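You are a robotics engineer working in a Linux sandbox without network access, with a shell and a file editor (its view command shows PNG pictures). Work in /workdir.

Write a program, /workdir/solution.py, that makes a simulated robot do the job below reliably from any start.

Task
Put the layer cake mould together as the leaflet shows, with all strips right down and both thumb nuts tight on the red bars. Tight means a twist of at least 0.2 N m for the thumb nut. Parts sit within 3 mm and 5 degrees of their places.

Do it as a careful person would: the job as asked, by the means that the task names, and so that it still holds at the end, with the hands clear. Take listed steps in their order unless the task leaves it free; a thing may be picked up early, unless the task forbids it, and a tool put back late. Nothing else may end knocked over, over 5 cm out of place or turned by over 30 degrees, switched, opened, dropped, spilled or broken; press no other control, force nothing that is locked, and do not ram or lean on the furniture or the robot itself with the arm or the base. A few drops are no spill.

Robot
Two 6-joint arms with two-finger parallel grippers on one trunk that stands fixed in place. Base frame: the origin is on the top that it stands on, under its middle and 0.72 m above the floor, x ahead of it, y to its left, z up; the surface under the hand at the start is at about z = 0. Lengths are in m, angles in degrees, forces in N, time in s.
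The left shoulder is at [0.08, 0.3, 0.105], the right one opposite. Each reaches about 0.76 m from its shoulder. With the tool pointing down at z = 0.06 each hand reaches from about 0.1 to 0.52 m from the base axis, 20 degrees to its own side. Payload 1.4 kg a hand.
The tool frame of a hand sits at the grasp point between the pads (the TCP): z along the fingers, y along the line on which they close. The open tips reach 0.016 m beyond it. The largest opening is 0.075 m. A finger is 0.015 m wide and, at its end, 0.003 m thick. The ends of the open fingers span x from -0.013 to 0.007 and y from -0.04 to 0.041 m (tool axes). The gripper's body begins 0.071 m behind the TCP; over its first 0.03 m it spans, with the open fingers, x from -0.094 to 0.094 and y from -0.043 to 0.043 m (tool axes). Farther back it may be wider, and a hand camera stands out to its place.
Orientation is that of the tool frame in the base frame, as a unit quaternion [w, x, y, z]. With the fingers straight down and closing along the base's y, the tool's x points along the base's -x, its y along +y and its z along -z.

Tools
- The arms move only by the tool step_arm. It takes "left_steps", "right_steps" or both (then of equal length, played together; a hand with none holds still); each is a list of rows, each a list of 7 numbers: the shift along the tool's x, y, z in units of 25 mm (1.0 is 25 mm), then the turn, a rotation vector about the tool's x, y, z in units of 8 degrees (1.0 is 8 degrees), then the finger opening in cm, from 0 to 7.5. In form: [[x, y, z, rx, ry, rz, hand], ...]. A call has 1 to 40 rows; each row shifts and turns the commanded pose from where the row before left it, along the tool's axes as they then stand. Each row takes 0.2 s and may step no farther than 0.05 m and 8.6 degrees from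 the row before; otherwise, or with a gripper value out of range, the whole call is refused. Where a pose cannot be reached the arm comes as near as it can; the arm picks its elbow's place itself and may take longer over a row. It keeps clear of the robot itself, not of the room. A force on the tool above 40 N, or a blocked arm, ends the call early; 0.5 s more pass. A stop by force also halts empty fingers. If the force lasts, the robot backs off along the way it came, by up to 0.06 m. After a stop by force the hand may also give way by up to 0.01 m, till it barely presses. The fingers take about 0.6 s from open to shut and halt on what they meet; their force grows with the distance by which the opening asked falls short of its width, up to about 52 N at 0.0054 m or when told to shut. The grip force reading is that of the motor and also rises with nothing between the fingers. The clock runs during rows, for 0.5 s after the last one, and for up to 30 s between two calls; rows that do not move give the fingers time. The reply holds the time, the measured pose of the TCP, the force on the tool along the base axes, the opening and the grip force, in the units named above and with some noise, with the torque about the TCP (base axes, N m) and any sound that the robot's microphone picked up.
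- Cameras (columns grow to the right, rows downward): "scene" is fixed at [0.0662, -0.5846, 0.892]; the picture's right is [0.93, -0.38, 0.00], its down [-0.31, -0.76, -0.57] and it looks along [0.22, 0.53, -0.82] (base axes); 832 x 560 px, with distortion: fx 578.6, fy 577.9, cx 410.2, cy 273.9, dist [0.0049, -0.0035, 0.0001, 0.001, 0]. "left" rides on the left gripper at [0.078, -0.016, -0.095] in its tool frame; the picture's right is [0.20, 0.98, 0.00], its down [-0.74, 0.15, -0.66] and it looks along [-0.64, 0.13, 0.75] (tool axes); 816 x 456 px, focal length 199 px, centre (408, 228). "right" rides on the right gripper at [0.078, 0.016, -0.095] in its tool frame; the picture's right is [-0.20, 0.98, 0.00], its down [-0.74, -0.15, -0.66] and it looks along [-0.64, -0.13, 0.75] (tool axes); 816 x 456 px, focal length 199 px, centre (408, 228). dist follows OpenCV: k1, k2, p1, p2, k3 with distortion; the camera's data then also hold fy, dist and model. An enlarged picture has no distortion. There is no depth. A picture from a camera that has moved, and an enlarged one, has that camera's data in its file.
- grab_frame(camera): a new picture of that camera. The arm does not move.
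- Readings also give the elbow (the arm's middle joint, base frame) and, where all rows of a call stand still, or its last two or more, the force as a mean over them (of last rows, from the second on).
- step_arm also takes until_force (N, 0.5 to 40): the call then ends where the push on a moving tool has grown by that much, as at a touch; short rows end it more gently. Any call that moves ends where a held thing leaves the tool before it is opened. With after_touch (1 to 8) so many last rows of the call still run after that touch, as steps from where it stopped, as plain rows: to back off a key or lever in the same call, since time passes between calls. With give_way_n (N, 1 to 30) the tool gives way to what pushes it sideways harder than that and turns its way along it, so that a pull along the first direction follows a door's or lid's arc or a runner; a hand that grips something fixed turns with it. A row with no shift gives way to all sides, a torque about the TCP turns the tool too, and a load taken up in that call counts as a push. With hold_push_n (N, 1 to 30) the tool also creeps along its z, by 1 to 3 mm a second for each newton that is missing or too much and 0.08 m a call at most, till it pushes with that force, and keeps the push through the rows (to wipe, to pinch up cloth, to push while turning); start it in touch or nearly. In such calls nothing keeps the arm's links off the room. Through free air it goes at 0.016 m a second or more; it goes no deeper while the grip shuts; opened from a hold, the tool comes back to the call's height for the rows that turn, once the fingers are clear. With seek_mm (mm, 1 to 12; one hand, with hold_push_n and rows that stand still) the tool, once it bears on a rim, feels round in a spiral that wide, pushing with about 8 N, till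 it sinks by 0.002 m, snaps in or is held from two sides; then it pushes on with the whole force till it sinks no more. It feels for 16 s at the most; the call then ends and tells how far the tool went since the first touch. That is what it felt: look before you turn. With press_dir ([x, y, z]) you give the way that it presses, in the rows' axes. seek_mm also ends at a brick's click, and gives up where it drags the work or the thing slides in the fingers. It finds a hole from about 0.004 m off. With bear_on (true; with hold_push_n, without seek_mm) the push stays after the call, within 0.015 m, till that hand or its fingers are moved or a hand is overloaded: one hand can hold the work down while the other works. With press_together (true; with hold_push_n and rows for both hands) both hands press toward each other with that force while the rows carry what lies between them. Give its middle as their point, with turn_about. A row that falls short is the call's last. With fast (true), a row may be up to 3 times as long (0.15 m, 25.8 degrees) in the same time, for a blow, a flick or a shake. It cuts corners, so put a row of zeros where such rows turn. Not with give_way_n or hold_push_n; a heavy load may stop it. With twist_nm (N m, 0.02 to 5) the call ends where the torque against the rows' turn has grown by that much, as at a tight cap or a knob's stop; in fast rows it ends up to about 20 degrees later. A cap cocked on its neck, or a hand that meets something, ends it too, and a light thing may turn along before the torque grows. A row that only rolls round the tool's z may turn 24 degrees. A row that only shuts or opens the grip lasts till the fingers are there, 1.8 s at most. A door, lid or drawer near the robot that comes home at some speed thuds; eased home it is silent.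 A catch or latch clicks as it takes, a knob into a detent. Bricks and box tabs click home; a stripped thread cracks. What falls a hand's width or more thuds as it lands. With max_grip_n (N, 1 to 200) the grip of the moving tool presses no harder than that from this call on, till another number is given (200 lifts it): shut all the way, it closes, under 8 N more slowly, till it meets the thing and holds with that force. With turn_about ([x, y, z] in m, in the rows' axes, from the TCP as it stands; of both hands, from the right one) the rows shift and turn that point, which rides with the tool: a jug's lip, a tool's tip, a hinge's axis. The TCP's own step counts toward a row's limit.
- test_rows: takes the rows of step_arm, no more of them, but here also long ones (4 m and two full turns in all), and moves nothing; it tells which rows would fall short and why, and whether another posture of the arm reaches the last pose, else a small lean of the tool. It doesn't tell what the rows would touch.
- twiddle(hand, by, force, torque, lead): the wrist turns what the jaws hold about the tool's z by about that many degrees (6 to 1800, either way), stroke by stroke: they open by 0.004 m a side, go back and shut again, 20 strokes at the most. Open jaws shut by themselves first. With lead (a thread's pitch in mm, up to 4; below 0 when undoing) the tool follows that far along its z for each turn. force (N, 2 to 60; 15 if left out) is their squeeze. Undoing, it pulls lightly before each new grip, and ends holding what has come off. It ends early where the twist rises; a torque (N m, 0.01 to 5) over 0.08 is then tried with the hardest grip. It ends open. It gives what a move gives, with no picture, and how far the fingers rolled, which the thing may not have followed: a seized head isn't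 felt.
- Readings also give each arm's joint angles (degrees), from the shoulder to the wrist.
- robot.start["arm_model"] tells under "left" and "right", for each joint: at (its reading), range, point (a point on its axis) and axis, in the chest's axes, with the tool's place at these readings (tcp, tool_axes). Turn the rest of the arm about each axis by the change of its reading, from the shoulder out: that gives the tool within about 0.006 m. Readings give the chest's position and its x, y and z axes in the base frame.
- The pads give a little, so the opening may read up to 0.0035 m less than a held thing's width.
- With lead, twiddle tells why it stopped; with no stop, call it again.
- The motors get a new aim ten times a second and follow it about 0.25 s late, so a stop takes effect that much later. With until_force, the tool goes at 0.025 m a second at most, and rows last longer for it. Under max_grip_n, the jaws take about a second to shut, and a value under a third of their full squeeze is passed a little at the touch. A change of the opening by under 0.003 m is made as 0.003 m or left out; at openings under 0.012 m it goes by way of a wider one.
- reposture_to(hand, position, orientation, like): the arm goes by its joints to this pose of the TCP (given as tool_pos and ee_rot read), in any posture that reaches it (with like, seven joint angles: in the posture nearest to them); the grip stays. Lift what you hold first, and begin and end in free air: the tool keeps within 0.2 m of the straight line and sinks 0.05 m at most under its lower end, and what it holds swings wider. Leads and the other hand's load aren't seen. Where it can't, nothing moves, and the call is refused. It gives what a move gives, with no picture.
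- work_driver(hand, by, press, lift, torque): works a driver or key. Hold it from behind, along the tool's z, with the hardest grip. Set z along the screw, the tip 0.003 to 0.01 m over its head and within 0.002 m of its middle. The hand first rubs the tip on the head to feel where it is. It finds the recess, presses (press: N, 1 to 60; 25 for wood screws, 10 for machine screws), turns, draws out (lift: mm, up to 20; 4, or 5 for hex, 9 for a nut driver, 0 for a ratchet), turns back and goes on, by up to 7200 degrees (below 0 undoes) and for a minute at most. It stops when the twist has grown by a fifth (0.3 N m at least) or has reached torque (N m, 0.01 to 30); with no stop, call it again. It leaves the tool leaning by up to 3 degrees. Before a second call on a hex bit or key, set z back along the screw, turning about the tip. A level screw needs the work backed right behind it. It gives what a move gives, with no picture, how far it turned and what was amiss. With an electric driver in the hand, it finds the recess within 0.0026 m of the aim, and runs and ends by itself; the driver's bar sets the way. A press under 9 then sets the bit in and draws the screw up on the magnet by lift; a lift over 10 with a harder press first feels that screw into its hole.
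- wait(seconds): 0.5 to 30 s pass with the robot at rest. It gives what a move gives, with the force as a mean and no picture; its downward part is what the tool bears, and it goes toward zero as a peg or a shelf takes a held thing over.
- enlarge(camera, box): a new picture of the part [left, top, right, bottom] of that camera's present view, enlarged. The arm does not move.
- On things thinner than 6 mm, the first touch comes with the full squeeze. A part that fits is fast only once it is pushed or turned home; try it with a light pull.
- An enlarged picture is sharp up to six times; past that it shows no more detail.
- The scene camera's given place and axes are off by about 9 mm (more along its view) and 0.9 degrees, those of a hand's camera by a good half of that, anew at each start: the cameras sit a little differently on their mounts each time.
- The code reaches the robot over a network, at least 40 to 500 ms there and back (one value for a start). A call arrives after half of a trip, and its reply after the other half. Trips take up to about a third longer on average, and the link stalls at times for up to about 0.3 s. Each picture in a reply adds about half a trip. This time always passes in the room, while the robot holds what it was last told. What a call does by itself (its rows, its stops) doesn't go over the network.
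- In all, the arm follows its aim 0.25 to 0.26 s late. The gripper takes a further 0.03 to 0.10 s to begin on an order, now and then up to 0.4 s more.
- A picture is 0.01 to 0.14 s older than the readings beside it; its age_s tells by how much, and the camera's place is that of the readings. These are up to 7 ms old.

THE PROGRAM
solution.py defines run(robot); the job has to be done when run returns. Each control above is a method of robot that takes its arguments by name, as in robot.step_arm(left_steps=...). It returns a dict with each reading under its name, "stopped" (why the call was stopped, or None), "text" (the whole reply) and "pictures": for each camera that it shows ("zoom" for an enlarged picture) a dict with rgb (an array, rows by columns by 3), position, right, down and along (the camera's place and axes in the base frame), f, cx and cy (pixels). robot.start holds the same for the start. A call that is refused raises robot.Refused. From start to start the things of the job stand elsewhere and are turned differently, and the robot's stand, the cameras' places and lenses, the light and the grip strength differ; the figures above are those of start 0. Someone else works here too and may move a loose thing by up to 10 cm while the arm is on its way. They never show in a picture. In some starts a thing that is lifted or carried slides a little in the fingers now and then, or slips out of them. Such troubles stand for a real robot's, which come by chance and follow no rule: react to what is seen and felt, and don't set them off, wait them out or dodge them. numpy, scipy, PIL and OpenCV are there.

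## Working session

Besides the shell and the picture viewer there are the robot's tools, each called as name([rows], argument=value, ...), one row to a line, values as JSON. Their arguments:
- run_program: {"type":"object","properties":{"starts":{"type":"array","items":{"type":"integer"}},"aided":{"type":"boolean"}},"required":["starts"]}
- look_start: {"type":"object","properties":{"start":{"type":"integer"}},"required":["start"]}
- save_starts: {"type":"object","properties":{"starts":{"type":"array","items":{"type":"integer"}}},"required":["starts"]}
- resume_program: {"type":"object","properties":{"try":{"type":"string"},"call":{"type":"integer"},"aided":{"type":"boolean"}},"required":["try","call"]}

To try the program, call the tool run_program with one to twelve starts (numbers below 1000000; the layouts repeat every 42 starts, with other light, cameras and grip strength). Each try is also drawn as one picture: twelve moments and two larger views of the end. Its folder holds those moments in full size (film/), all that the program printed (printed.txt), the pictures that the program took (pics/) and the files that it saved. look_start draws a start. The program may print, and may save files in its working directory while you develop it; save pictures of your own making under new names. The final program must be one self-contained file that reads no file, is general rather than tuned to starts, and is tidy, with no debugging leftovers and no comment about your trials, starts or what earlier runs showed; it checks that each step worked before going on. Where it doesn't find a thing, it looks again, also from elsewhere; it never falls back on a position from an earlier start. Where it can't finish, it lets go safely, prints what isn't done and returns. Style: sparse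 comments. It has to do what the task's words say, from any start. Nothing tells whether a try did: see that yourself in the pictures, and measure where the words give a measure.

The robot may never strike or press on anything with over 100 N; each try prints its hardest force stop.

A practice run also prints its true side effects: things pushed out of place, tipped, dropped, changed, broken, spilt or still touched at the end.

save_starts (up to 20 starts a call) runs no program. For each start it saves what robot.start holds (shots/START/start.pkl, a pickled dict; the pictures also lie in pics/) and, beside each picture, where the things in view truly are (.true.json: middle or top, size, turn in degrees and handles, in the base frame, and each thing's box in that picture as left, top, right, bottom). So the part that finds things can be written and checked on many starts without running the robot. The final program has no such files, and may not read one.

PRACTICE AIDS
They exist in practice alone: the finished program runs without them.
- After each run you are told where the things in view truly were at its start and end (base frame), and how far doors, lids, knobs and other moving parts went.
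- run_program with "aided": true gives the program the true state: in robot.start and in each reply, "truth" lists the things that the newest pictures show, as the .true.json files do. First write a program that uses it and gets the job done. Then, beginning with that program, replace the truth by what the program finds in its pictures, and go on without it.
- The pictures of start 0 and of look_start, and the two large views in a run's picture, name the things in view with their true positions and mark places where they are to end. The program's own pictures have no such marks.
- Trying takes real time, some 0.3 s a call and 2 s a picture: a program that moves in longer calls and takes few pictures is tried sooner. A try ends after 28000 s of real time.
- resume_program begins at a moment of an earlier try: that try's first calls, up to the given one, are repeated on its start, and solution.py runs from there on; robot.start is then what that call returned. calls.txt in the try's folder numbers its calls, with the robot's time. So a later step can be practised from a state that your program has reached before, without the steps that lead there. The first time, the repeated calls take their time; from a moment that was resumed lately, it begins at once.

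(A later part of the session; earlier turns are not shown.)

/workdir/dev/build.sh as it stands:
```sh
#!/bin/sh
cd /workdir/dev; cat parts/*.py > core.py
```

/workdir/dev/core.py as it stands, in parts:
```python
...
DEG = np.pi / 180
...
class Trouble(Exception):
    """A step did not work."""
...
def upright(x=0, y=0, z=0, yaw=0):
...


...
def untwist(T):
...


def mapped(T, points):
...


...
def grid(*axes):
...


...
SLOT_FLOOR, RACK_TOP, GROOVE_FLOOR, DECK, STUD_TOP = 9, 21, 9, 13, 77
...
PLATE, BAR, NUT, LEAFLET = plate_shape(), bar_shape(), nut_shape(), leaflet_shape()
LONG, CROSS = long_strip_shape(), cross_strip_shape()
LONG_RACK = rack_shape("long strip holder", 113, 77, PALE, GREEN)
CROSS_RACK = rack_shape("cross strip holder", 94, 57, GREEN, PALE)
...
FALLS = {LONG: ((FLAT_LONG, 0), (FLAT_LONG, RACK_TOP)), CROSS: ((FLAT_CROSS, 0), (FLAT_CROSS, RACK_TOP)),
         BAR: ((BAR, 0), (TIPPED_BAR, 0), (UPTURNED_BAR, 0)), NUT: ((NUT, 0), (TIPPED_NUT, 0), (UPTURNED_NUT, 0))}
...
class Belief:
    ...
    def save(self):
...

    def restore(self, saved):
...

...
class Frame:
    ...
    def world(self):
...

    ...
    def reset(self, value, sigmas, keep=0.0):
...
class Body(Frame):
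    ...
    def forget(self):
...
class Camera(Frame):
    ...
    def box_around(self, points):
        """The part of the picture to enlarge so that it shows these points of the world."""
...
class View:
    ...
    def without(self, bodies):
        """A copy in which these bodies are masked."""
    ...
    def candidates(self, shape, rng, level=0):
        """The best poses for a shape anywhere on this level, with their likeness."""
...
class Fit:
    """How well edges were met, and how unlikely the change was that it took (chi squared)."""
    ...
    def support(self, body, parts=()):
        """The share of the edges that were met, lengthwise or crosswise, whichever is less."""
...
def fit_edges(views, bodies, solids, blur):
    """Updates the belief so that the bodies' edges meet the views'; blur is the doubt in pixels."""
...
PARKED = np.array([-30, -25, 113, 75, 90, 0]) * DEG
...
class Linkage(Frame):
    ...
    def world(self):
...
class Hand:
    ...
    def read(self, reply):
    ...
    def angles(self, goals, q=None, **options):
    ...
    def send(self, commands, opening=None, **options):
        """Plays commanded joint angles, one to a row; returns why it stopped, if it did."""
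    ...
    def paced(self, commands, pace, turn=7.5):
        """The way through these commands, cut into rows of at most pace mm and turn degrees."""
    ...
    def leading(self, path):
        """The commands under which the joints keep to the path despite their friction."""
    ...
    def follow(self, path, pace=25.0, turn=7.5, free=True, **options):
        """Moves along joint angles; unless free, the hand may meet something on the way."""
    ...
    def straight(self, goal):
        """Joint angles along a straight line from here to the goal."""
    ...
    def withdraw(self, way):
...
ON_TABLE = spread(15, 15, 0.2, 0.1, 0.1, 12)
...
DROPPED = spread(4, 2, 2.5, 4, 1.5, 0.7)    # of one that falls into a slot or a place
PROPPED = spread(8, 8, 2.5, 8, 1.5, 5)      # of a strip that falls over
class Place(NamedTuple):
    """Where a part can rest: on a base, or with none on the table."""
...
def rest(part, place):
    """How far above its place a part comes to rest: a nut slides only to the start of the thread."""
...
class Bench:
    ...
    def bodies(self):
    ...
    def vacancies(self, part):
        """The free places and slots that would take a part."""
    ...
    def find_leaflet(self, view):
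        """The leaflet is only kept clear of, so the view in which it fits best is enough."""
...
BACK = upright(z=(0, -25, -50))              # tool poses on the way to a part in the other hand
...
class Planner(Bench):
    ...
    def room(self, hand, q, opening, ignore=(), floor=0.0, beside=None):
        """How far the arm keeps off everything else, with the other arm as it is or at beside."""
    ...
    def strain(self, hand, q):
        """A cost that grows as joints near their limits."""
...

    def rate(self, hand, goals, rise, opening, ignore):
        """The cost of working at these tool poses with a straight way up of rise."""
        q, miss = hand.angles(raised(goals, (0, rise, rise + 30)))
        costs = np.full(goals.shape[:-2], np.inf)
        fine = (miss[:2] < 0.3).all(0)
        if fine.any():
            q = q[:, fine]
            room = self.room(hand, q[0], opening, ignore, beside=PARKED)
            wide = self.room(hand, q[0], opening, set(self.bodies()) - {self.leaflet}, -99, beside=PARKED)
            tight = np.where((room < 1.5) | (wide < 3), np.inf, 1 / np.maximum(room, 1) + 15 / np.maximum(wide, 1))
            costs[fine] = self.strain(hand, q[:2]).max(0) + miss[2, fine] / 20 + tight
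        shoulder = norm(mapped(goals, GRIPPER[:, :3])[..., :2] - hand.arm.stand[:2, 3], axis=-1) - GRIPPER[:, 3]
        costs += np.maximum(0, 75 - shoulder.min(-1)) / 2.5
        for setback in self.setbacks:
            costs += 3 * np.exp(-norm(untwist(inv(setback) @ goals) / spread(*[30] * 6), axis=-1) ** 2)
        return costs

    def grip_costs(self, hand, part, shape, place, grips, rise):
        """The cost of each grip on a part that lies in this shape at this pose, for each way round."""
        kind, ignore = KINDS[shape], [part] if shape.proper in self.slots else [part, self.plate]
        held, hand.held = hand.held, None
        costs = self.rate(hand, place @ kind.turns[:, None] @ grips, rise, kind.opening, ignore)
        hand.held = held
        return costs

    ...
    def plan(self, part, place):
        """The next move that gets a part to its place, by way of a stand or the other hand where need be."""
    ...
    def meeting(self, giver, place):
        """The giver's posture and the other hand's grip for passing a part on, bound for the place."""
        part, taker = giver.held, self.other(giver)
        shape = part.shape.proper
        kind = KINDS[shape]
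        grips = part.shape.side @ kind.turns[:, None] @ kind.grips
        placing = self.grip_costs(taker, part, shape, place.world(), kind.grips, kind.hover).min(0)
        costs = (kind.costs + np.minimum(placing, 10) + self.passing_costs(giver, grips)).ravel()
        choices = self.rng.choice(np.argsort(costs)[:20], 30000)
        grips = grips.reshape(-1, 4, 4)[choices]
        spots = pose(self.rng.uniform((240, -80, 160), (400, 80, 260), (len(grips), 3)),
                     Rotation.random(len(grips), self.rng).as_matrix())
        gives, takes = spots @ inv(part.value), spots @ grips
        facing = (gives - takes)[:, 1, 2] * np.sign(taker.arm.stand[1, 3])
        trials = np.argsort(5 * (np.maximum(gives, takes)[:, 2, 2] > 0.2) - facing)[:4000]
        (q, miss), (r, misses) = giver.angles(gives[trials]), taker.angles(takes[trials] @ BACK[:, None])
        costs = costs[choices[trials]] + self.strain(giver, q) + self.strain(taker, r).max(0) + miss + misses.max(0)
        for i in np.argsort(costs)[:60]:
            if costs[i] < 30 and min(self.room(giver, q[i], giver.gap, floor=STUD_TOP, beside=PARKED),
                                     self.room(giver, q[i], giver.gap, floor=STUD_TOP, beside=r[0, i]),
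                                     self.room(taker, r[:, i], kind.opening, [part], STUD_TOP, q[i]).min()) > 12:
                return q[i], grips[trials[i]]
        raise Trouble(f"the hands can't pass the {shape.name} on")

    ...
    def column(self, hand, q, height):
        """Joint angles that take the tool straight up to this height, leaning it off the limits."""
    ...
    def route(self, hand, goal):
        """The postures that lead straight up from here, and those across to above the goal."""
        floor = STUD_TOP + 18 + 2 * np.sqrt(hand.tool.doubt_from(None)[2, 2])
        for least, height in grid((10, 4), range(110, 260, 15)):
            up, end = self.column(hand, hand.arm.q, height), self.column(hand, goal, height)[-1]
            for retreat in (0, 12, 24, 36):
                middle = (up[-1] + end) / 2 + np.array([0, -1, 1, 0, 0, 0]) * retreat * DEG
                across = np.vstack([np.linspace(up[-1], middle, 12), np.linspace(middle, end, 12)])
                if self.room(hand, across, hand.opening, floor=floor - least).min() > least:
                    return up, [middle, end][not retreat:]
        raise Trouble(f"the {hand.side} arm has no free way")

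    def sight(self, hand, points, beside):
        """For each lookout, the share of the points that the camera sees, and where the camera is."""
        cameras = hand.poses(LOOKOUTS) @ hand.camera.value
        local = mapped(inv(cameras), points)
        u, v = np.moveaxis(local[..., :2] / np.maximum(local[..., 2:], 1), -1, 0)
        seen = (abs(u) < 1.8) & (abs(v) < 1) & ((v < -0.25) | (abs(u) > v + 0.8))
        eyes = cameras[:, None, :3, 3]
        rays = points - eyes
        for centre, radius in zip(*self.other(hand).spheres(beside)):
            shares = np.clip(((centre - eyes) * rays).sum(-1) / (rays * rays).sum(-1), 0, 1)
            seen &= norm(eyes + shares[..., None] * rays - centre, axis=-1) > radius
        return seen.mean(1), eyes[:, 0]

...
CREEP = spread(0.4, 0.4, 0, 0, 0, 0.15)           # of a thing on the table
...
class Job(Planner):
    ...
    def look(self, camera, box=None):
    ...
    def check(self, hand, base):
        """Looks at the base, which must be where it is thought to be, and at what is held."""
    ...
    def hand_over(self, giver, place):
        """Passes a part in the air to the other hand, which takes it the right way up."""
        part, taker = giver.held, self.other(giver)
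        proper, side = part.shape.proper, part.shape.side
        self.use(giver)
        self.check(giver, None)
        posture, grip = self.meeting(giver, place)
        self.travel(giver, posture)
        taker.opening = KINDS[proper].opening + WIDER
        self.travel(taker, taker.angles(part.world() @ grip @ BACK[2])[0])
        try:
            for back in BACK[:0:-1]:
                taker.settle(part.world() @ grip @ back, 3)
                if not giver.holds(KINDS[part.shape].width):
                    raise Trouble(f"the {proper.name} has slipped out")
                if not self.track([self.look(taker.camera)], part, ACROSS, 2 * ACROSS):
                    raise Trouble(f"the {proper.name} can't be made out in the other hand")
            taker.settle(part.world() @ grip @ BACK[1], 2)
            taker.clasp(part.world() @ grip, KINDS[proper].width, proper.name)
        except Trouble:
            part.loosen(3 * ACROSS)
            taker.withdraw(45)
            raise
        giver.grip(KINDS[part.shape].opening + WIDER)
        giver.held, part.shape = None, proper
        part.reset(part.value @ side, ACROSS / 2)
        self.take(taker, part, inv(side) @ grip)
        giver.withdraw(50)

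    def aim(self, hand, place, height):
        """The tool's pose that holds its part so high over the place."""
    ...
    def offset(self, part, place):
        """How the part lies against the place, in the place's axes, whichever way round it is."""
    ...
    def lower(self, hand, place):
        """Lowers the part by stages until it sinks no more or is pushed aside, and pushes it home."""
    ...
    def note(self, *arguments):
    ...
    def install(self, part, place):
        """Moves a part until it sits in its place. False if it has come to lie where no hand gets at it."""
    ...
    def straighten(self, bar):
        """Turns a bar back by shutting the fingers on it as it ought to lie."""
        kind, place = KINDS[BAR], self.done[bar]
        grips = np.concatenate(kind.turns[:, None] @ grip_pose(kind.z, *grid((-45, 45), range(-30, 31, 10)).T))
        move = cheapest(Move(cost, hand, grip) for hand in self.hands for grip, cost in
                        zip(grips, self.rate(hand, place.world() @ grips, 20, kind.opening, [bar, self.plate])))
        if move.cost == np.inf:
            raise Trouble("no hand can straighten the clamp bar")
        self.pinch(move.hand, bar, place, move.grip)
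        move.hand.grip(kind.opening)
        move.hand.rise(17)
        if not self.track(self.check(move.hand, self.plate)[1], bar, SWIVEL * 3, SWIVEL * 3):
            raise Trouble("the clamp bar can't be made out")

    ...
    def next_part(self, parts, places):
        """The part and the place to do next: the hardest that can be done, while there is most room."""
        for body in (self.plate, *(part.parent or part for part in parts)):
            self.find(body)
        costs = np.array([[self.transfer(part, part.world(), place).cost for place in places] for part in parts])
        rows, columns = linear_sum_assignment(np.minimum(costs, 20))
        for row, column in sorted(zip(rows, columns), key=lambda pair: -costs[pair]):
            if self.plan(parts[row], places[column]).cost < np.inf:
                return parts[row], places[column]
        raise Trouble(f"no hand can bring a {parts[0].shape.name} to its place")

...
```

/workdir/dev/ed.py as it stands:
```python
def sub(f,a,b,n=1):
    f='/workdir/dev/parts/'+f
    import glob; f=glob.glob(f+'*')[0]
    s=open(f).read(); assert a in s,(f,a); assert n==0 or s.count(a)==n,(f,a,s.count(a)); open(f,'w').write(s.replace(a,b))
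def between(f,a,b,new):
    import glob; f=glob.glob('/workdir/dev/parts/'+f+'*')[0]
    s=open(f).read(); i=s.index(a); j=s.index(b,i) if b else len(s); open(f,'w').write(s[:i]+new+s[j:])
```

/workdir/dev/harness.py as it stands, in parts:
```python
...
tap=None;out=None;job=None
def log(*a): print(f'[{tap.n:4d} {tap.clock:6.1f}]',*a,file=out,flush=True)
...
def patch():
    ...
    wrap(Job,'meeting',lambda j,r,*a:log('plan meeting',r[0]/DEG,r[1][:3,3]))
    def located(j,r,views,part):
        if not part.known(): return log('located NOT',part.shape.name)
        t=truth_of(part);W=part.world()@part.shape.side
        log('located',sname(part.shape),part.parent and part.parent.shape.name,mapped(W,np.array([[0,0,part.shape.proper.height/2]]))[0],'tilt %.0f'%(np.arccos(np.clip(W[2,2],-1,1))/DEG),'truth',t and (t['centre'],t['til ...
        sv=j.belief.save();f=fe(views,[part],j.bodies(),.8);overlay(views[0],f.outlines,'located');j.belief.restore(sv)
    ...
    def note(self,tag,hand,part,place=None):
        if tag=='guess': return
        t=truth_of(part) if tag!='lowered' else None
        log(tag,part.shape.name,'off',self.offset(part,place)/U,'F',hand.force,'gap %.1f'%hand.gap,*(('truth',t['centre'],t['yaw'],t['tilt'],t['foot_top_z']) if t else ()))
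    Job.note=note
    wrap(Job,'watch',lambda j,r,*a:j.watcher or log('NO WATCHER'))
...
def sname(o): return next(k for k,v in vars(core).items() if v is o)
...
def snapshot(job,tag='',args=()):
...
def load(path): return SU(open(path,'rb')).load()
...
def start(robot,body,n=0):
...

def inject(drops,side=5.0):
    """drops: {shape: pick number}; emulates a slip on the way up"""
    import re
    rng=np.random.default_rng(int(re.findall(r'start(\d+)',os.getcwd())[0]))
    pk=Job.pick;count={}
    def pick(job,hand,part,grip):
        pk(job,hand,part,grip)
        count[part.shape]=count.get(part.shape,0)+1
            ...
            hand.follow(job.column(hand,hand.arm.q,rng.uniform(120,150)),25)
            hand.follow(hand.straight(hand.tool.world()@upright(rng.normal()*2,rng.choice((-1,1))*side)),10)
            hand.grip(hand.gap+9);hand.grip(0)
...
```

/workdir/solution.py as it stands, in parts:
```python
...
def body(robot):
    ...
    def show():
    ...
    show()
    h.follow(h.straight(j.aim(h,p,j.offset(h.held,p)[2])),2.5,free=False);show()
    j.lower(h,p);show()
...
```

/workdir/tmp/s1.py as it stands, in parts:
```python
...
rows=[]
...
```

resume_program(try="038_start40", call=304, aided=true)

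```text
start 40: the program ran to its end; ended at 465 s after 5 calls; force stops 0; side effects: chan cross is still touched; picture: runs/041_start40/film.png
truly, at the start (base frame, m): mould base plate middle [0.273, -0.163, 0.039], turned -112.0 degrees; long mould strip middle [0.182, 0.107, 0.031], turned -74.0 degrees; long mould strip middle [0.22, 0.118, 0.031], turned -74.0 degrees; long mould strip middle [0.259, 0.129, 0.031], turned -74.0 degrees; long mould strip middle [0.297, 0.14, 0.031], turned -74.0 degrees; cross mould strip middle [0.227, -0.448, 0.029], turned -64.0 degrees; cross mould strip middle [0.262, -0.43, 0.029], turned -64.0 degrees; cross mould strip middle [0.298, -0.413, 0.029], turned -64.0 degrees; clamp bar middle [0.396, -0.435, 0.008], turned 92.0 degrees; clamp bar middle [0.468, -0.324, 0.008], turned 79.0 degrees; thumb nut middle [0.441, -0.019, 0.008], turned 84.0 degrees; thumb nut middle [0.438, 0.034, 0.008], turned 0.0 degrees; cross strip holder middle [0.262, -0.43, 0.011], turned -64.0 degrees; long strip holder middle [0.239, 0.123, 0.011], turned -74.0 degrees; leaflet middle [0.651, -0.131, 0.133], turned -90.0 degrees; sieve middle [0.67, -0.59, 0.046], turned -100.0 degrees
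truly, at the end (base frame, m): mould base plate middle [0.273, -0.163, 0.039], turned -112.0 degrees; long mould strip middle [0.256, -0.156, 0.031], turned -112.0 degrees; long mould strip middle [0.298, -0.173, 0.031], turned -112.0 degrees; long mould strip middle [0.341, -0.19, 0.031], turned -112.0 degrees; long mould strip middle [0.214, -0.14, 0.031], turned -112.0 degrees; cross mould strip middle [0.297, -0.113, 0.049], turned -22.0 degrees; cross mould strip middle [0.262, -0.43, 0.029], turned -64.0 degrees; cross mould strip middle [0.298, -0.413, 0.029], turned -64.0 degrees; clamp bar middle [0.396, -0.435, 0.008], turned 92.0 degrees; clamp bar middle [0.468, -0.324, 0.008], turned 79.0 degrees; thumb nut middle [0.441, -0.019, 0.008], turned 84.0 degrees; thumb nut middle [0.438, 0.034, 0.008], turned 0.0 degrees; long strip holder middle [0.239, 0.123, 0.011], turned -74.0 degrees; cross strip holder middle [0.262, -0.43, 0.011], turned -64.0 degrees; leaflet middle [0.651, -0.131, 0.133], turned -90.0 degrees
[-4.83  0.15 15.6  -0.22  1.18  0.02] [(15, 0.031), (14, 0.031), (19, 0.031), (14, 0.031)]
[-3.33  0.26 16.62  0.04  0.83  0.06] [(10, 0.031), (11, 0.031), (16, 0.031), (10, 0.031)]
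[-3.1   1.21 14.65  0.93  1.45 -0.01] [(12, 0.031), (12, 0.031), (17, 0.031), (11, 0.031)]
calls 309 pics 3 clock 464.5 real 10 cpu 1
```

```bash
cd /workdir; python - <<'E'
s=open('solution.py').read()
a=s.index("    h.follow(h.straight")
s=s[:a]+'''    q=h.straight(j.aim(h,p,17))[-1]
    h.follow([q],2.5,free=False);show();print(h.force,(q-h.arm.q)/DEG)
    for _ in range(4):
        if abs(j.offset(h.held,p)[0])<1: break
        h.send([h.command+0.7*(q-h.arm.q)]*2);show();print(h.force,(q-h.arm.q)/DEG)
    j.lower(h,p);show()
def run(robot): H.start(robot,body,304)
'''
open('solution.py','w').write(s)
E
```

```text
(no output)
```

resume_program(try="038_start40", call=304, aided=true)

```text
start 40: the program ran to its end; ended at 468 s after 8 calls; force stops 0; side effects: chan cross is still touched; picture: runs/042_start40/film.png
truly, at the start (base frame, m): mould base plate middle [0.273, -0.163, 0.039], turned -112.0 degrees; long mould strip middle [0.182, 0.107, 0.031], turned -74.0 degrees; long mould strip middle [0.22, 0.118, 0.031], turned -74.0 degrees; long mould strip middle [0.259, 0.129, 0.031], turned -74.0 degrees; long mould strip middle [0.297, 0.14, 0.031], turned -74.0 degrees; cross mould strip middle [0.227, -0.448, 0.029], turned -64.0 degrees; cross mould strip middle [0.262, -0.43, 0.029], turned -64.0 degrees; cross mould strip middle [0.298, -0.413, 0.029], turned -64.0 degrees; clamp bar middle [0.396, -0.435, 0.008], turned 92.0 degrees; clamp bar middle [0.468, -0.324, 0.008], turned 79.0 degrees; thumb nut middle [0.441, -0.019, 0.008], turned 84.0 degrees; thumb nut middle [0.438, 0.034, 0.008], turned 0.0 degrees; cross strip holder middle [0.262, -0.43, 0.011], turned -64.0 degrees; long strip holder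 middle [0.239, 0.123, 0.011], turned -74.0 degrees; leaflet middle [0.651, -0.131, 0.133], turned -90.0 degrees; sieve middle [0.67, -0.59, 0.046], turned -100.0 degrees
truly, at the end (base frame, m): mould base plate middle [0.273, -0.163, 0.039], turned -112.0 degrees; long mould strip middle [0.252, -0.155, 0.031], turned -112.0 degrees; long mould strip middle [0.312, -0.178, 0.016], turned -112.0 degrees; long mould strip middle [0.369, -0.2, 0.011], turned -112.0 degrees; long mould strip middle [0.21, -0.138, 0.031], turned -112.0 degrees; cross mould strip middle [0.293, -0.112, 0.038], turned -22.0 degrees; cross mould strip middle [0.262, -0.43, 0.029], turned -64.0 degrees; cross mould strip middle [0.298, -0.413, 0.029], turned -64.0 degrees; clamp bar middle [0.396, -0.435, 0.008], turned 92.0 degrees; clamp bar middle [0.468, -0.324, 0.008], turned 79.0 degrees; thumb nut middle [0.441, -0.019, 0.008], turned 84.0 degrees; thumb nut middle [0.438, 0.034, 0.008], turned 0.0 degrees; long strip holder middle [0.239, 0.123, 0.011], turned -74.0 degrees; cross strip holder middle [0.262, -0.43, 0.011], turned -64.0 degrees; leaflet middle [0.651, -0.131, 0.133], turned -90.0 degrees
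[-4.83  0.15 15.6  -0.22  1.18  0.02] [(15, 0.031), (14, 0.031), (19, 0.031), (14, 0.031)]
[-3.05  0.3  18.12  0.07  0.73  0.05] [(12, 0.031), (26, 0.03), (112, 0.011), (10, 0.031)]
[-1.8  2.   0.7] [ 0.02  0.13 -0.07  0.57 -0.41  0.09]
[ 0.25  0.83 19.68  0.39 -0.04  0.16] [(0, 0.031), (90, 0.016), (112, 0.011), (0, 0.031)]
[ 0.7 -2.5  0.4] [ 0.04  0.17  0.31 -0.31  0.29 -0.22]
[-0.45 -0.44  3.29  0.23  0.22 -0.03] [(0, 0.031), (90, 0.016), (112, 0.011), (0, 0.031)]
calls 312 pics 4 clock 467.6 real 14 cpu 1
```

```bash
cd /workdir; cat > solution.py <<'E'
import sys; sys.path.insert(0,'/workdir/dev')
import harness as H
import core
from core import *
def body(robot):
    j=H.load('/workdir/runs/038_start40/state0275.pkl')
    giver,place=j.snap;part=giver.held
    def lower(self,hand,place):
        H.snapshot(self,'lower',(hand,place))
        height=self.offset(hand.held,place)[2]
        for _ in range(2):
            path=hand.straight(self.aim(hand,place,height-14))
            commands=hand.paced(hand.leading(path),2.5)
            print('q0',hand.arm.q/DEG,'path',(path[-1]-hand.arm.q)/DEG,'lead',(commands[-1]-path[-1])/DEG,'sag',hand.sag/DEG)
            for c in commands:
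                hand.send([c]);print(self.offset(hand.held,place)/H.U,(c-hand.arm.q)/DEG,hand.force)
            height=self.offset(hand.held,place)[2]
        raise SystemError
    Job.lower=lower
    j.hand_over(giver,place);j.install(part,place)
def run(robot): H.start(robot,body,275)
E
```

```text
(no output)
```

resume_program(try="038_start40", call=275, aided=true)

```text
start 40: the program ran to its end; ended at 471 s after 43 calls; force stops 0; side effects: chan cross is still touched; picture: runs/043_start40/film.png
truly, at the start (base frame, m): mould base plate middle [0.273, -0.163, 0.039], turned -112.0 degrees; long mould strip middle [0.182, 0.107, 0.031], turned -74.0 degrees; long mould strip middle [0.22, 0.118, 0.031], turned -74.0 degrees; long mould strip middle [0.259, 0.129, 0.031], turned -74.0 degrees; long mould strip middle [0.297, 0.14, 0.031], turned -74.0 degrees; cross mould strip middle [0.227, -0.448, 0.029], turned -64.0 degrees; cross mould strip middle [0.262, -0.43, 0.029], turned -64.0 degrees; cross mould strip middle [0.298, -0.413, 0.029], turned -64.0 degrees; clamp bar middle [0.396, -0.435, 0.008], turned 92.0 degrees; clamp bar middle [0.468, -0.324, 0.008], turned 79.0 degrees; thumb nut middle [0.441, -0.019, 0.008], turned 84.0 degrees; thumb nut middle [0.438, 0.034, 0.008], turned 0.0 degrees; cross strip holder middle [0.262, -0.43, 0.011], turned -64.0 degrees; long strip holder middle [0.239, 0.123, 0.011], turned -74.0 degrees; leaflet middle [0.651, -0.131, 0.133], turned -90.0 degrees; sieve middle [0.67, -0.59, 0.046], turned -100.0 degrees
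truly, at the end (base frame, m): mould base plate middle [0.273, -0.163, 0.039], turned -112.0 degrees; long mould strip middle [0.253, -0.155, 0.031], turned -112.0 degrees; long mould strip middle [0.294, -0.171, 0.031], turned -112.0 degrees; long mould strip middle [0.336, -0.188, 0.031], turned -112.0 degrees; long mould strip middle [0.211, -0.138, 0.031], turned -112.0 degrees; cross mould strip middle [0.293, -0.111, 0.047], turned -22.0 degrees; cross mould strip middle [0.262, -0.43, 0.029], turned -64.0 degrees; cross mould strip middle [0.298, -0.413, 0.029], turned -64.0 degrees; clamp bar middle [0.396, -0.435, 0.008], turned 92.0 degrees; clamp bar middle [0.468, -0.324, 0.008], turned 79.0 degrees; thumb nut middle [0.441, -0.019, 0.008], turned 84.0 degrees; thumb nut middle [0.438, 0.034, 0.008], turned 0.0 degrees; long strip holder middle [0.239, 0.123, 0.011], turned -74.0 degrees; cross strip holder middle [0.262, -0.43, 0.011], turned -64.0 degrees; leaflet middle [0.651, -0.131, 0.133], turned -90.0 degrees
q0 [ 61.51  39.91  56.52  67.92 101.7   35.1 ] path [ 0.01 -0.74  4.46 -3.93  0.03  0.06] lead [-0.05 -0.92  0.82 -0.56  0.19  0.13] sag [-0.09 -0.27  0.22 -0.21  0.11 -0.08]
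[-1.02  0.96 41.57  0.03  0.04 -0.07] [-0.12 -0.79  1.16 -0.64  0.13 -0.  ] [ 2.1 -4.4  1.1]
[ 0.36 -0.24 37.29 -0.26 -0.25 -0.09] [-0.15 -1.22  1.54 -1.21  0.14  0.06] [ 2.  -5.   1.6]
[ 1.27 -0.47 29.91 -0.34 -0.32 -0.15] [-0.23 -1.14  0.3  -0.23  0.16  0.1 ] [0.1 0.5 0.2]
[ 1.04 -0.43 28.79 -0.26 -0.22 -0.15] [-0.22 -1.12  0.56 -0.41  0.18  0.15] [ 0.8 -1.7  0.9]
[ 1.04 -0.86 26.36 -0.26 -0.28 -0.  ] [-0.17 -1.21  0.71 -0.59  0.22  0.09] [ 2.8 -5.6  1.6]
q0 [ 61.64  39.46  61.09  64.02 101.69  35.2 ] path [ 0.   -0.22  3.61 -3.77 -0.01  0.01] lead [-0.16 -0.92  0.82 -0.56  0.17  0.14] sag [-0.09 -0.27  0.22 -0.21  0.11 -0.08]
[ 0.79 -1.18 24.32 -0.16 -0.15  0.04] [-0.13 -0.92  0.28 -0.23  0.2   0.1 ] [ 2.9 -6.4  0. ]
[ 0.56 -1.69 21.1  -0.13 -0.12  0.1 ] [-0.06 -0.77 -0.17  0.16  0.21  0.11] [ 4.3 -8.8  1.6]
[ 0.73 -1.4  19.82 -0.15 -0.12  0.06] [-0.11 -0.75  0.06 -0.03  0.18  0.11] [ 0.9 -1.8  0.4]
[ 0.38 -1.16 19.52 -0.09 -0.05  0.06] [-0.11 -0.71  0.44 -0.3   0.17  0.12] [ 2.6 -5.   0.6]
[ 0.58 -0.34 17.61 -0.04  0.02 -0.03] [-0.2  -0.72  0.57 -0.39  0.16  0.13] [ 3.4 -5.7  2.1]
[ 0.21 -0.67 15.71 -0.02  0.02  0.02] [-0.14 -0.74  0.73 -0.58  0.16  0.14] [ 3.2 -4.4  0.6]
[-0.37 -1.16 13.61  0.    0.04  0.11] [-0.05 -0.77  0.84 -0.7   0.15  0.15] [ 1.7 -4.5  0.9]
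SystemError
calls 318 pics 10 clock 470.7 real 75 cpu 8
```

```bash
cd /workdir; cat >> tmp/s1.py <<'E'
P=[(a[4],b[4]) for a,b in zip(rows,rows[1:]) if a[0]==b[0] and a[4][2]>22 and 8<b[4][2]<22]
P=np.array(P);print(len(P),'corr x',np.corrcoef(P[:,0,0],P[:,1,0])[0,1],'y',np.corrcoef(P[:,0,1],P[:,1,1])[0,1])
k=abs(P[:,1,0])<4;print(np.polyfit(P[k,0,0],P[k,1,0],1),np.polyfit(P[k,0,1],P[k,1,1],1),P[:,0,2].mean(),P[:,0,2].std(),P[:,1,2].mean())
first={}
for a,b in zip(rows,rows[1:]):
    if a[0]==b[0] and a[4][2]>22 and 8<b[4][2]<22: first.setdefault(a[0],(a[3][2],a[4][:2],b[4][:3]))
for k,v in first.items(): print(k,round(v[0]),v[1],v[2])
E
python tmp/s1.py 032 033 034 035 036 037 038 | tail -42
```

```text
035_start26 [ 192  278.2] left [ 1. 14. 81. 78. 90. -4.] [ 1.7   0.26 13.33] [-0.05 -0.14 -0.25  0.01 -0.06 -0.03] -1.1 -0.7  0. 
036_start33 [ 319  511.4] right [ 40.  20.  76.  78.  85. -70.] [ 1.65  0.72 28.96] [ 0.03 -0.16  0.45 -0.34 -0.1  -0.14] 2.2 2.1 0.7
036_start31 [ 236  373.8] right [ 50.  36.  53.  78.  80. -35.] [ 1.63  0.52 -0.  ] [-0.26  0.17  0.17 -0.03 -0.19  0.05] 1.  1.4 1.4
036_start28 [ 271  427.8] right [42. 22. 74. 78. 91. 21.] [-1.61 -0.11 27.82] [-0.08  0.35 -0.28 -0.16  0.11 -0.1 ] 5.7 4.6 2.5
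elbow 30 55 27 [1.31 0.95]
elbow 55 65 34 [1.55 0.67]
elbow 65 80 67 [0.8 0.9]
elbow 80 100 54 [0.68 0.67]
elbow 100 140 19 [0.49 0.47]
91 corr x 0.13977297547555187 y 0.2660241700979547
[ 0.23 -0.04] [ 0.24 -0.06] 28.267472527472524 1.8328603679402695 14.065384615384616
032_start1 88 [-0.44 -1.15] [ 0.35 -0.59  9.16]
032_start10 50 [-0.57  0.42] [ 0.49  0.26 10.26]
032_start13 98 [ 0.48 -0.28] [ 0.2   0.45 11.71]
032_start14 60 [0.13 0.85] [ 0.27 -0.13 19.42]
032_start15 81 [-0.85 -0.08] [ 0.35 -1.45 10.49]
032_start16 94 [-1.27 -1.21] [-0.58  0.29  9.33]
032_start6 90 [0.19 0.55] [ 0.16  0.07 10.85]
034_start1 79 [ 0.64 -0.52] [ 1.35  0.2  10.18]
034_start14 50 [0.24 1.46] [-0.78  0.41 13.52]
035_start14 50 [0.21 1.38] [ 0.31  0.56 11.11]
035_start17 50 [ 0.08 -0.81] [ 0.31 -0.33  8.3 ]
035_start18 112 [-0.07 -0.06] [-0.25  0.16 13.91]
035_start21 50 [-0.2  -0.86] [-0.57  0.18 15.94]
035_start22 87 [-0.13  1.06] [ 0.57  1.01 12.94]
035_start23 109 [ 0.92 -0.52] [ 0.56 -0.96 16.94]
035_start24 93 [ 0.66 -0.73] [-0.59 -1.16 15.83]
035_start25 64 [0.89 0.36] [-0.89  1.2  16.38]
035_start26 81 [ 1.01 -0.01] [ 1.7   0.26 13.33]
035_start5 105 [-0.56 -0.16] [-0.46 -0.56 15.08]
035_start7 76 [-1.01 -2.67] [ 0.63 -1.61 10.81]
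036_start14 50 [1.19 0.63] [ 0.01  0.26 13.12]
036_start19 69 [ 1.22 -1.17] [ 0.16 -0.5  13.53]
036_start27 79 [ 0.52 -1.41] [-0.34 -1.21 13.31]
036_start28 68 [ 0.14 -0.32] [ 0.28  1.46 17.82]
036_start29 64 [-1.03  0.11] [-0.07  0.5  13.83]
036_start30 71 [-0.39  0.35] [-0.4   0.31 16.16]
036_start31 62 [0.75 0.76] [ 0.33  0.6  17.7 ]
036_start32 50 [-1.37  1.71] [-1.02 -1.57 19.42]
036_start33 101 [-0.28 -0.06] [-0.13  0.13 13.56]
036_start35 79 [ 0.45 -1.27] [-0.64 -1.49 14.5 ]
038_start40 50 [ 1.48 -1.1 ] [-4.83  0.15 15.6 ]
```

```bash
cd /workdir; python tmp/s1.py 032 033 034 035 036 037 038 | sed -n 5,10p
```

```text
032_start14 [ 181  308.4] right [ 22.  32.  60.  78.  73. -61.] [-6.82 -0.92 17.26] [ 0.14  1.28  1.44 -2.3  -1.35 -0.21] 0.1 0.7 8.8
032_start14 [ 169  284.0] right [ 22.  32.  60.  78.  73. -61.] [-5.9   1.85  7.1 ] [ 0.15  1.17  0.28 -1.55 -0.77  0.08]  0.7 -1.8  5.7
032_start14 [ 168  282.1] right [ 22.  32.  60.  78.  73. -61.] [-5.67  1.82  7.42] [ 0.13  1.17  0.35 -1.59 -0.77  0.08]  2.7 -1.4  6.4
038_start40 [ 304  458.9] left [ 62.  36.  50.  73. 102.  35.] [-4.83  0.15 15.6 ] [-0.06 -0.02  0.77  0.05 -0.9   0.17]  2.5 -5.2  2.9
032_start14 [ 167  280.4] right [ 22.  32.  60.  78.  73. -61.] [-4.15  1.29 10.39] [ 0.05  1.11 -0.16 -0.8  -0.64  0.07] -1.9 -1.8  4.1
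032_start14 [ 180  305.9] right [ 22.  32.  60.  78.  73. -61.] [-3.72  0.19 18.29] [-0.17  1.13  1.07 -1.71 -1.15 -0.42] 3.2 0.8 8.7
```

```bash
cd /workdir; cat > solution.py <<'E'
import sys; sys.path.insert(0,'/workdir/dev')
import harness as H
import core
from core import *
def body(robot):
    j=H.load('/workdir/runs/038_start40/state0305.pkl')
    j.plate.reset(j.plate.last,CREEP)
    h=j.hands[0];place=j.places[CROSS][2]
    for t in upright(yaw=(0,np.pi)):
        p=Place(j.plate,place.value@t)
        if abs(untwist(inv(p.world())@h.held.world())[5])<1: break
    def show():
        j.look(j.hands[1].camera)
        print(j.offset(h.held,p)/H.U,[(t['tilt'],t['centre'][2]) for t in H.tap.truth if 'long mould' in t['name']],h.force)
    show()
    for _ in range(4):
        x=j.offset(h.held,p)[0]
        if abs(x)<1.5: break
        q=h.straight(p.world()@upright(-x)@inv(p.world())@h.tool.world())[-1]
        h.send(h.paced([h.command+q-h.arm.q],2.5));show()
    j.lower(h,p);show()
def run(robot): H.start(robot,body,304)
E
```

```text
(no output)
```

resume_program(try="038_start40", call=304, aided=true)

```text
start 40: the program ran to its end; ended at 466 s after 9 calls; force stops 0; side effects: chan cross is still touched; picture: runs/044_start40/film.png
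truly, at the start (base frame, m): mould base plate middle [0.273, -0.163, 0.039], turned -112.0 degrees; long mould strip middle [0.182, 0.107, 0.031], turned -74.0 degrees; long mould strip middle [0.22, 0.118, 0.031], turned -74.0 degrees; long mould strip middle [0.259, 0.129, 0.031], turned -74.0 degrees; long mould strip middle [0.297, 0.14, 0.031], turned -74.0 degrees; cross mould strip middle [0.227, -0.448, 0.029], turned -64.0 degrees; cross mould strip middle [0.262, -0.43, 0.029], turned -64.0 degrees; cross mould strip middle [0.298, -0.413, 0.029], turned -64.0 degrees; clamp bar middle [0.396, -0.435, 0.008], turned 92.0 degrees; clamp bar middle [0.468, -0.324, 0.008], turned 79.0 degrees; thumb nut middle [0.441, -0.019, 0.008], turned 84.0 degrees; thumb nut middle [0.438, 0.034, 0.008], turned 0.0 degrees; cross strip holder middle [0.262, -0.43, 0.011], turned -64.0 degrees; long strip holder middle [0.239, 0.123, 0.011], turned -74.0 degrees; leaflet middle [0.651, -0.131, 0.133], turned -90.0 degrees; sieve middle [0.67, -0.59, 0.046], turned -100.0 degrees
truly, at the end (base frame, m): mould base plate middle [0.273, -0.163, 0.039], turned -112.0 degrees; long mould strip middle [0.255, -0.156, 0.031], turned -112.0 degrees; long mould strip middle [0.297, -0.172, 0.031], turned -112.0 degrees; long mould strip middle [0.343, -0.19, 0.03], turned -112.0 degrees; long mould strip middle [0.213, -0.139, 0.031], turned -112.0 degrees; cross mould strip middle [0.296, -0.112, 0.049], turned -22.0 degrees; cross mould strip middle [0.262, -0.43, 0.029], turned -64.0 degrees; cross mould strip middle [0.298, -0.413, 0.029], turned -64.0 degrees; clamp bar middle [0.396, -0.435, 0.008], turned 92.0 degrees; clamp bar middle [0.468, -0.324, 0.008],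 turned 79.0 degrees; thumb nut middle [0.441, -0.019, 0.008], turned 84.0 degrees; thumb nut middle [0.438, 0.034, 0.008], turned 0.0 degrees; long strip holder middle [0.239, 0.123, 0.011], turned -74.0 degrees; cross strip holder middle [0.262, -0.43, 0.011], turned -64.0 degrees; leaflet middle [0.651, -0.131, 0.133], turned -90.0 degrees
[-4.83  0.15 15.6  -0.22  1.18  0.02] [(15, 0.031), (14, 0.031), (19, 0.031), (14, 0.031)] [ 2.5 -5.2  2.9]
[-2.9   1.26 15.62  0.25  1.5  -0.02] [(12, 0.031), (12, 0.031), (24, 0.03), (12, 0.031)] [ 3.4 -7.3  4.4]
[-1.81  1.19 15.55  0.18  1.74 -0.13] [(10, 0.031), (10, 0.031), (22, 0.03), (10, 0.031)] [ 3.9 -6.9  3.2]
[-1.31  1.13 15.75  0.31  2.04 -0.18] [(8, 0.031), (8, 0.031), (21, 0.03), (8, 0.031)] [ 5.8 -9.4  3.2]
[-3.36 -0.71 14.6   0.47  1.78  0.19] [(9, 0.031), (9, 0.031), (22, 0.03), (8, 0.031)] [-4.4  4.7  2.9]
calls 313 pics 5 clock 465.9 real 13 cpu 1
```

```bash
cd /workdir; cp -r dev/parts dev/parts_038; cat tmp/f2.py; cat > /tmp/e.py <<'E'
from ed import *
# A: the way of the closing fingers
sub('g','def rate(self, hand, goals, rise, opening, ignore):','def rate(self, hand, goals, rise, kind, ignore):')
sub('g','''            room = self.room(hand, q[0], opening, ignore, beside=PARKED)
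            wide = self.room(hand, q[0], opening, set''','''            room = np.minimum(*(self.room(hand, q[0], gap, ignore, beside=PARKED) for gap in (kind.opening, kind.width)))
            wide = self.room(hand, q[0], kind.opening, set''')
sub('g','@ grips, rise, kind.opening, ignore)','@ grips, rise, kind, ignore)')
sub('h','@ grips, 20, kind.opening, [bar','@ grips, 20, kind, [bar')
# B: detours
between('g','''        for least, height in grid((10, 4)''','''    def sight(''','''        retreats = np.outer((0, 12, 24, 36), (0, -1, 1, 0, 0, 0))
        for detours, least in ((retreats, 10), (retreats, 4), (self.rng.normal(size=(40, 6)) * 30, 10)):
            for height in range(110, 260, 15):
                up, end = self.column(hand, hand.arm.q, height), self.column(hand, goal, height)[-1]
                for detour in detours:
                    middle = np.clip((up[-1] + end) / 2 + detour * DEG, hand.arm.low, hand.arm.high)
                    across = np.vstack([np.linspace(up[-1], middle, 16), np.linspace(middle, end, 16)])
                    if self.room(hand, across, hand.opening, floor=floor - least).min() > least:
                        return up, [middle, end][not detour.any():]
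        raise Trouble(f"the {hand.side} arm has no free way")

''')
sub('g','''        (q, miss), (r, misses) = giver.angles(gives[trials]), taker.angles(takes[trials] @ BACK[:, None])
        costs = costs[choices[trials]] + self.strain(giver, q) + self.strain(taker, r).max(0) + miss + misses.max(0)
''','''        costs, postures = costs[choices[trials]], []
        for hand, goals in ((giver, gives), (taker, takes)):
            q, miss = hand.angles(goals[trials] @ BACK[:, None])
            costs += (self.strain(hand, q) + miss).max(0)
            postures.append(q)
        q, r = postures[0][0], postures[1]
''')
sub('h','''        giver.withdraw(50)
''','''        giver.withdraw(45)
        taker.withdraw(45)
''')
# cross strips: easiest first
sub('h','''        """The part and the place to do next: the hardest that can be done, while there is most room."""
''','''        """The part and the place to do next: the hardest, while there is most room.

        Of the cross strips it is the easiest, for until one is in, the long strips tip over readily.
        """
''')
sub('h','key=lambda pair: -costs[pair]):','key=costs.__getitem__, reverse=parts[0].shape is not CROSS):')
E
PYTHONPATH=/workdir/dev python /tmp/e.py; cd dev; ./build.sh; cd ../tmp; python - <<'E'
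import sys,time; sys.path.insert(0,'/workdir/dev')
import harness as H
from core import *
j=H.load('/workdir/runs/038_start37/state0119.pkl')
t=time.time();u,a=j.route(j.hands[0],PARKED);print(u[-1]/DEG,np.array(a)/DEG,time.time()-t)
j=H.load('/workdir/runs/038_start34/state0250.pkl');print(j.plan(*j.snap).cost,[j.plan(p,j.snap[1]).cost for p in j.crosses])
j=H.load('/workdir/runs/038_start39/state0069.pkl');print(j.plan(*j.snap).cost,[j.plan(p,j.snap[1]).cost for p in j.longs])
E
```

```text
from f1 import *
rows=[]
def note(self,tag,part,fit):
    W=part.world()@part.shape.side
    c=mapped(W,np.array([[0,0,part.shape.proper.height/2]]))[0]
    rows.append((fit.support(part)-fit.surprise/200,H.sname(part.shape)+('@' if part.parent else ''),"+".join("%.2f/%d"%(Fit([o],0).support(part),len(o.points)) for o in fit.outlines),fit.surprise,c,np.arccos(np.clip(W[2,2],-1,1))/DEG))
Job.note=note
ims=[]
for i,n,job,part,view in cases(starts=eval(sys.argv[1])):
    if len(sys.argv)>2 and part.shape.name[:3] not in sys.argv[2]: continue
    if part.known():
        last=part.last;part.forget();part.last=last
    rows.clear();t0=time.time()
    job.locate([view,job.overview],part)
    rows.sort(key=lambda r:-r[0]);rows[1:]=[r for r in rows[1:] if r[1]!=rows[0][1] or norm(r[4]-rows[0][4])>3 or r[0]<rows[0][0]-.1]
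    ts=[t for t in job.truth if t['name']==H.NAMES.get(part.shape.name,part.shape.name)]
    c=rows[0][4] if rows else part.last[:3,3]
    t=min(ts,key=lambda t:norm(np.array(t['centre'])*1e3-c)) if ts else None
    print(i,n,part.shape.name[:3],'OK' if part.known() else 'NO','%.0fs'%(time.time()-t0),t and (t['centre'],t['tilt']),'|',' | '.join('%.2f %s %s %.0f'%r[:4]+(' %s t%.0f'%r[4:] if k==0 else '') for k,r in enumerate(rows[:2])),flush=True)
[ 78.33 -14.75 143.52 -45.49 165.6   39.8 ] [[ 71.27 -46.07 129.2   -3.59 173.    -6.71]
 [-30.   -25.   113.    75.    90.     0.  ]] 0.791144847869873
inf [np.float64(1.2314823289631796), np.float64(inf), np.float64(1.6370030749000388)]
inf [np.float64(0.749214438298095), np.float64(0.7305151809878315), np.float64(0.8611395118964155), np.float64(inf)]
```

```bash
cd /workdir; cat > /tmp/e.py <<'E'
from ed import *
between('f','    def level(self, place):','    def find_leaflet(','''    def level(self, place):
        """The height of what lies under a pose: the plate, a strip holder or the table."""
        return max((body.shape.height for body in self.bodies() if body.shape in (PLATE, LONG_RACK, CROSS_RACK)
                    and (abs((inv(body.world()) @ place)[:2, 3]) < body.shape.boxes[0, 1, :2]).all()), default=0)

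    def guesses(self, view, part):
        """Shapes, bases, poses and sigmas to try for a part that has got lost."""
        for place in self.vacancies(part):
            if norm(place.world()[:2, 3] - part.last[:2, 3]) < 120:
                for shift in (upright(z=rest(part, place)), *upright(0, (-7, 0, 7), RACK_TOP - SLOT_FLOOR)):
                    yield part.shape, place.base, place.value @ shift, DROPPED
        view = view.without(body for body in self.bodies() if body.shape.proper in (part.shape, LEAFLET))
        for shape, level in FALLS[part.shape]:
            for likeness, place in view.candidates(shape, self.rng, level)[:2]:
                if likeness > 0.8 and self.level(place) == level:
                    for turn in upright(yaw=(0, np.pi)):
                        yield shape, None, place @ turn, PROPPED if part.shape in self.slots else ON_TABLE

    def locate(self, views, part, hints=()):
        """Looks for a part that has got lost: where it could stand, and lying on any side."""
        saved = self.belief.save()
        best = 0.53, part.shape, None, saved
        for part.shape, part.parent, value, sigmas in [*hints, *self.guesses(views[0], part)]:
            part.reset(value, sigmas)
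            fit = fit_edges(views, [part], self.bodies(), 4)
            seen = sum(len(outline.points) for outline in fit.outlines)
            way = norm(part.world()[:2, 3] - part.last[:2, 3])
            worth = fit.support(part) - fit.surprise / 300 - 10 / (seen + 1) - min(way, 200) / 2000
            self.note("guess", part, fit, worth)
            if worth > best[0]:
                best = worth, part.shape, part.parent, self.belief.save()
            self.belief.restore(saved)
        _, part.shape, part.parent, saved = best
        self.belief.restore(saved)

''')
between('h','''            box = view.camera.box_around(mapped(part.world(), 1.3''','''    def check(''','''            box = view.camera.box_around(mapped(part.world(), 1.3 * part.shape.points))
            hint, last = (part.shape, part.parent, part.value, DROPPED), part.last
            part.forget()
            part.last = last
            self.locate([self.look(view.camera, box), self.overview], part, [hint])

''')
E
PYTHONPATH=/workdir/dev python /tmp/e.py; cd dev; ./build.sh; python - <<'E'
s=open('harness.py').read()
s=s.replace("""        if tag=='guess': return
""","""        if tag=='guess':
            W=hand.world()@hand.shape.side
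            return guessed.append((place,sname(hand.shape)+('@' if hand.parent else ''),"+".join("%.2f/%d"%(Fit([o],0).support(hand),len(o.points)) for o in part.outlines),part.surprise,mapped(W,np.array([[0,0,hand.shape.proper.height/2]]))[0],np.arccos(np.clip(W[2,2],-1,1))/DEG))
""")
s=s.replace("""    def located(j,r,views,part):
""","""    guessed=[]
    def located(j,r,views,part,*a):
        rows=sorted(guessed,key=lambda r:-r[0]);guessed.clear()
        rows[1:]=[r for r in rows[1:] if r[1]!=rows[0][1] or norm(r[4]-rows[0][4])>3 or r[0]<rows[0][0]-.1]
        log('  guesses',' | '.join('%.2f %s %s chi%.0f %s t%.0f'%(*r[:4],r[4].round(),r[5]) for r in rows[:2]))
""")
s=s.replace("rng.choice((-1,1))*side)","rng.choice((-1,1))*rng.uniform(*side))").replace("side=5.0","side=(3,8)")
open('harness.py','w').write(s)
E
cd ..; cat > solution.py <<'E'
import sys; sys.path.insert(0,'/workdir/dev')
import harness as H
import core
from core import *
def body(robot):
    H.inject({LONG:2,CROSS:1},(4,9))
    np_=Job.next_part
    def next_part(job,parts,places):
        if parts[0].shape is BAR: raise SystemError('stop here')
        return np_(job,parts,places)
    Job.next_part=next_part
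    core.run(robot)
def run(robot): H.start(robot,body)
E
```

```text
(no output)
```

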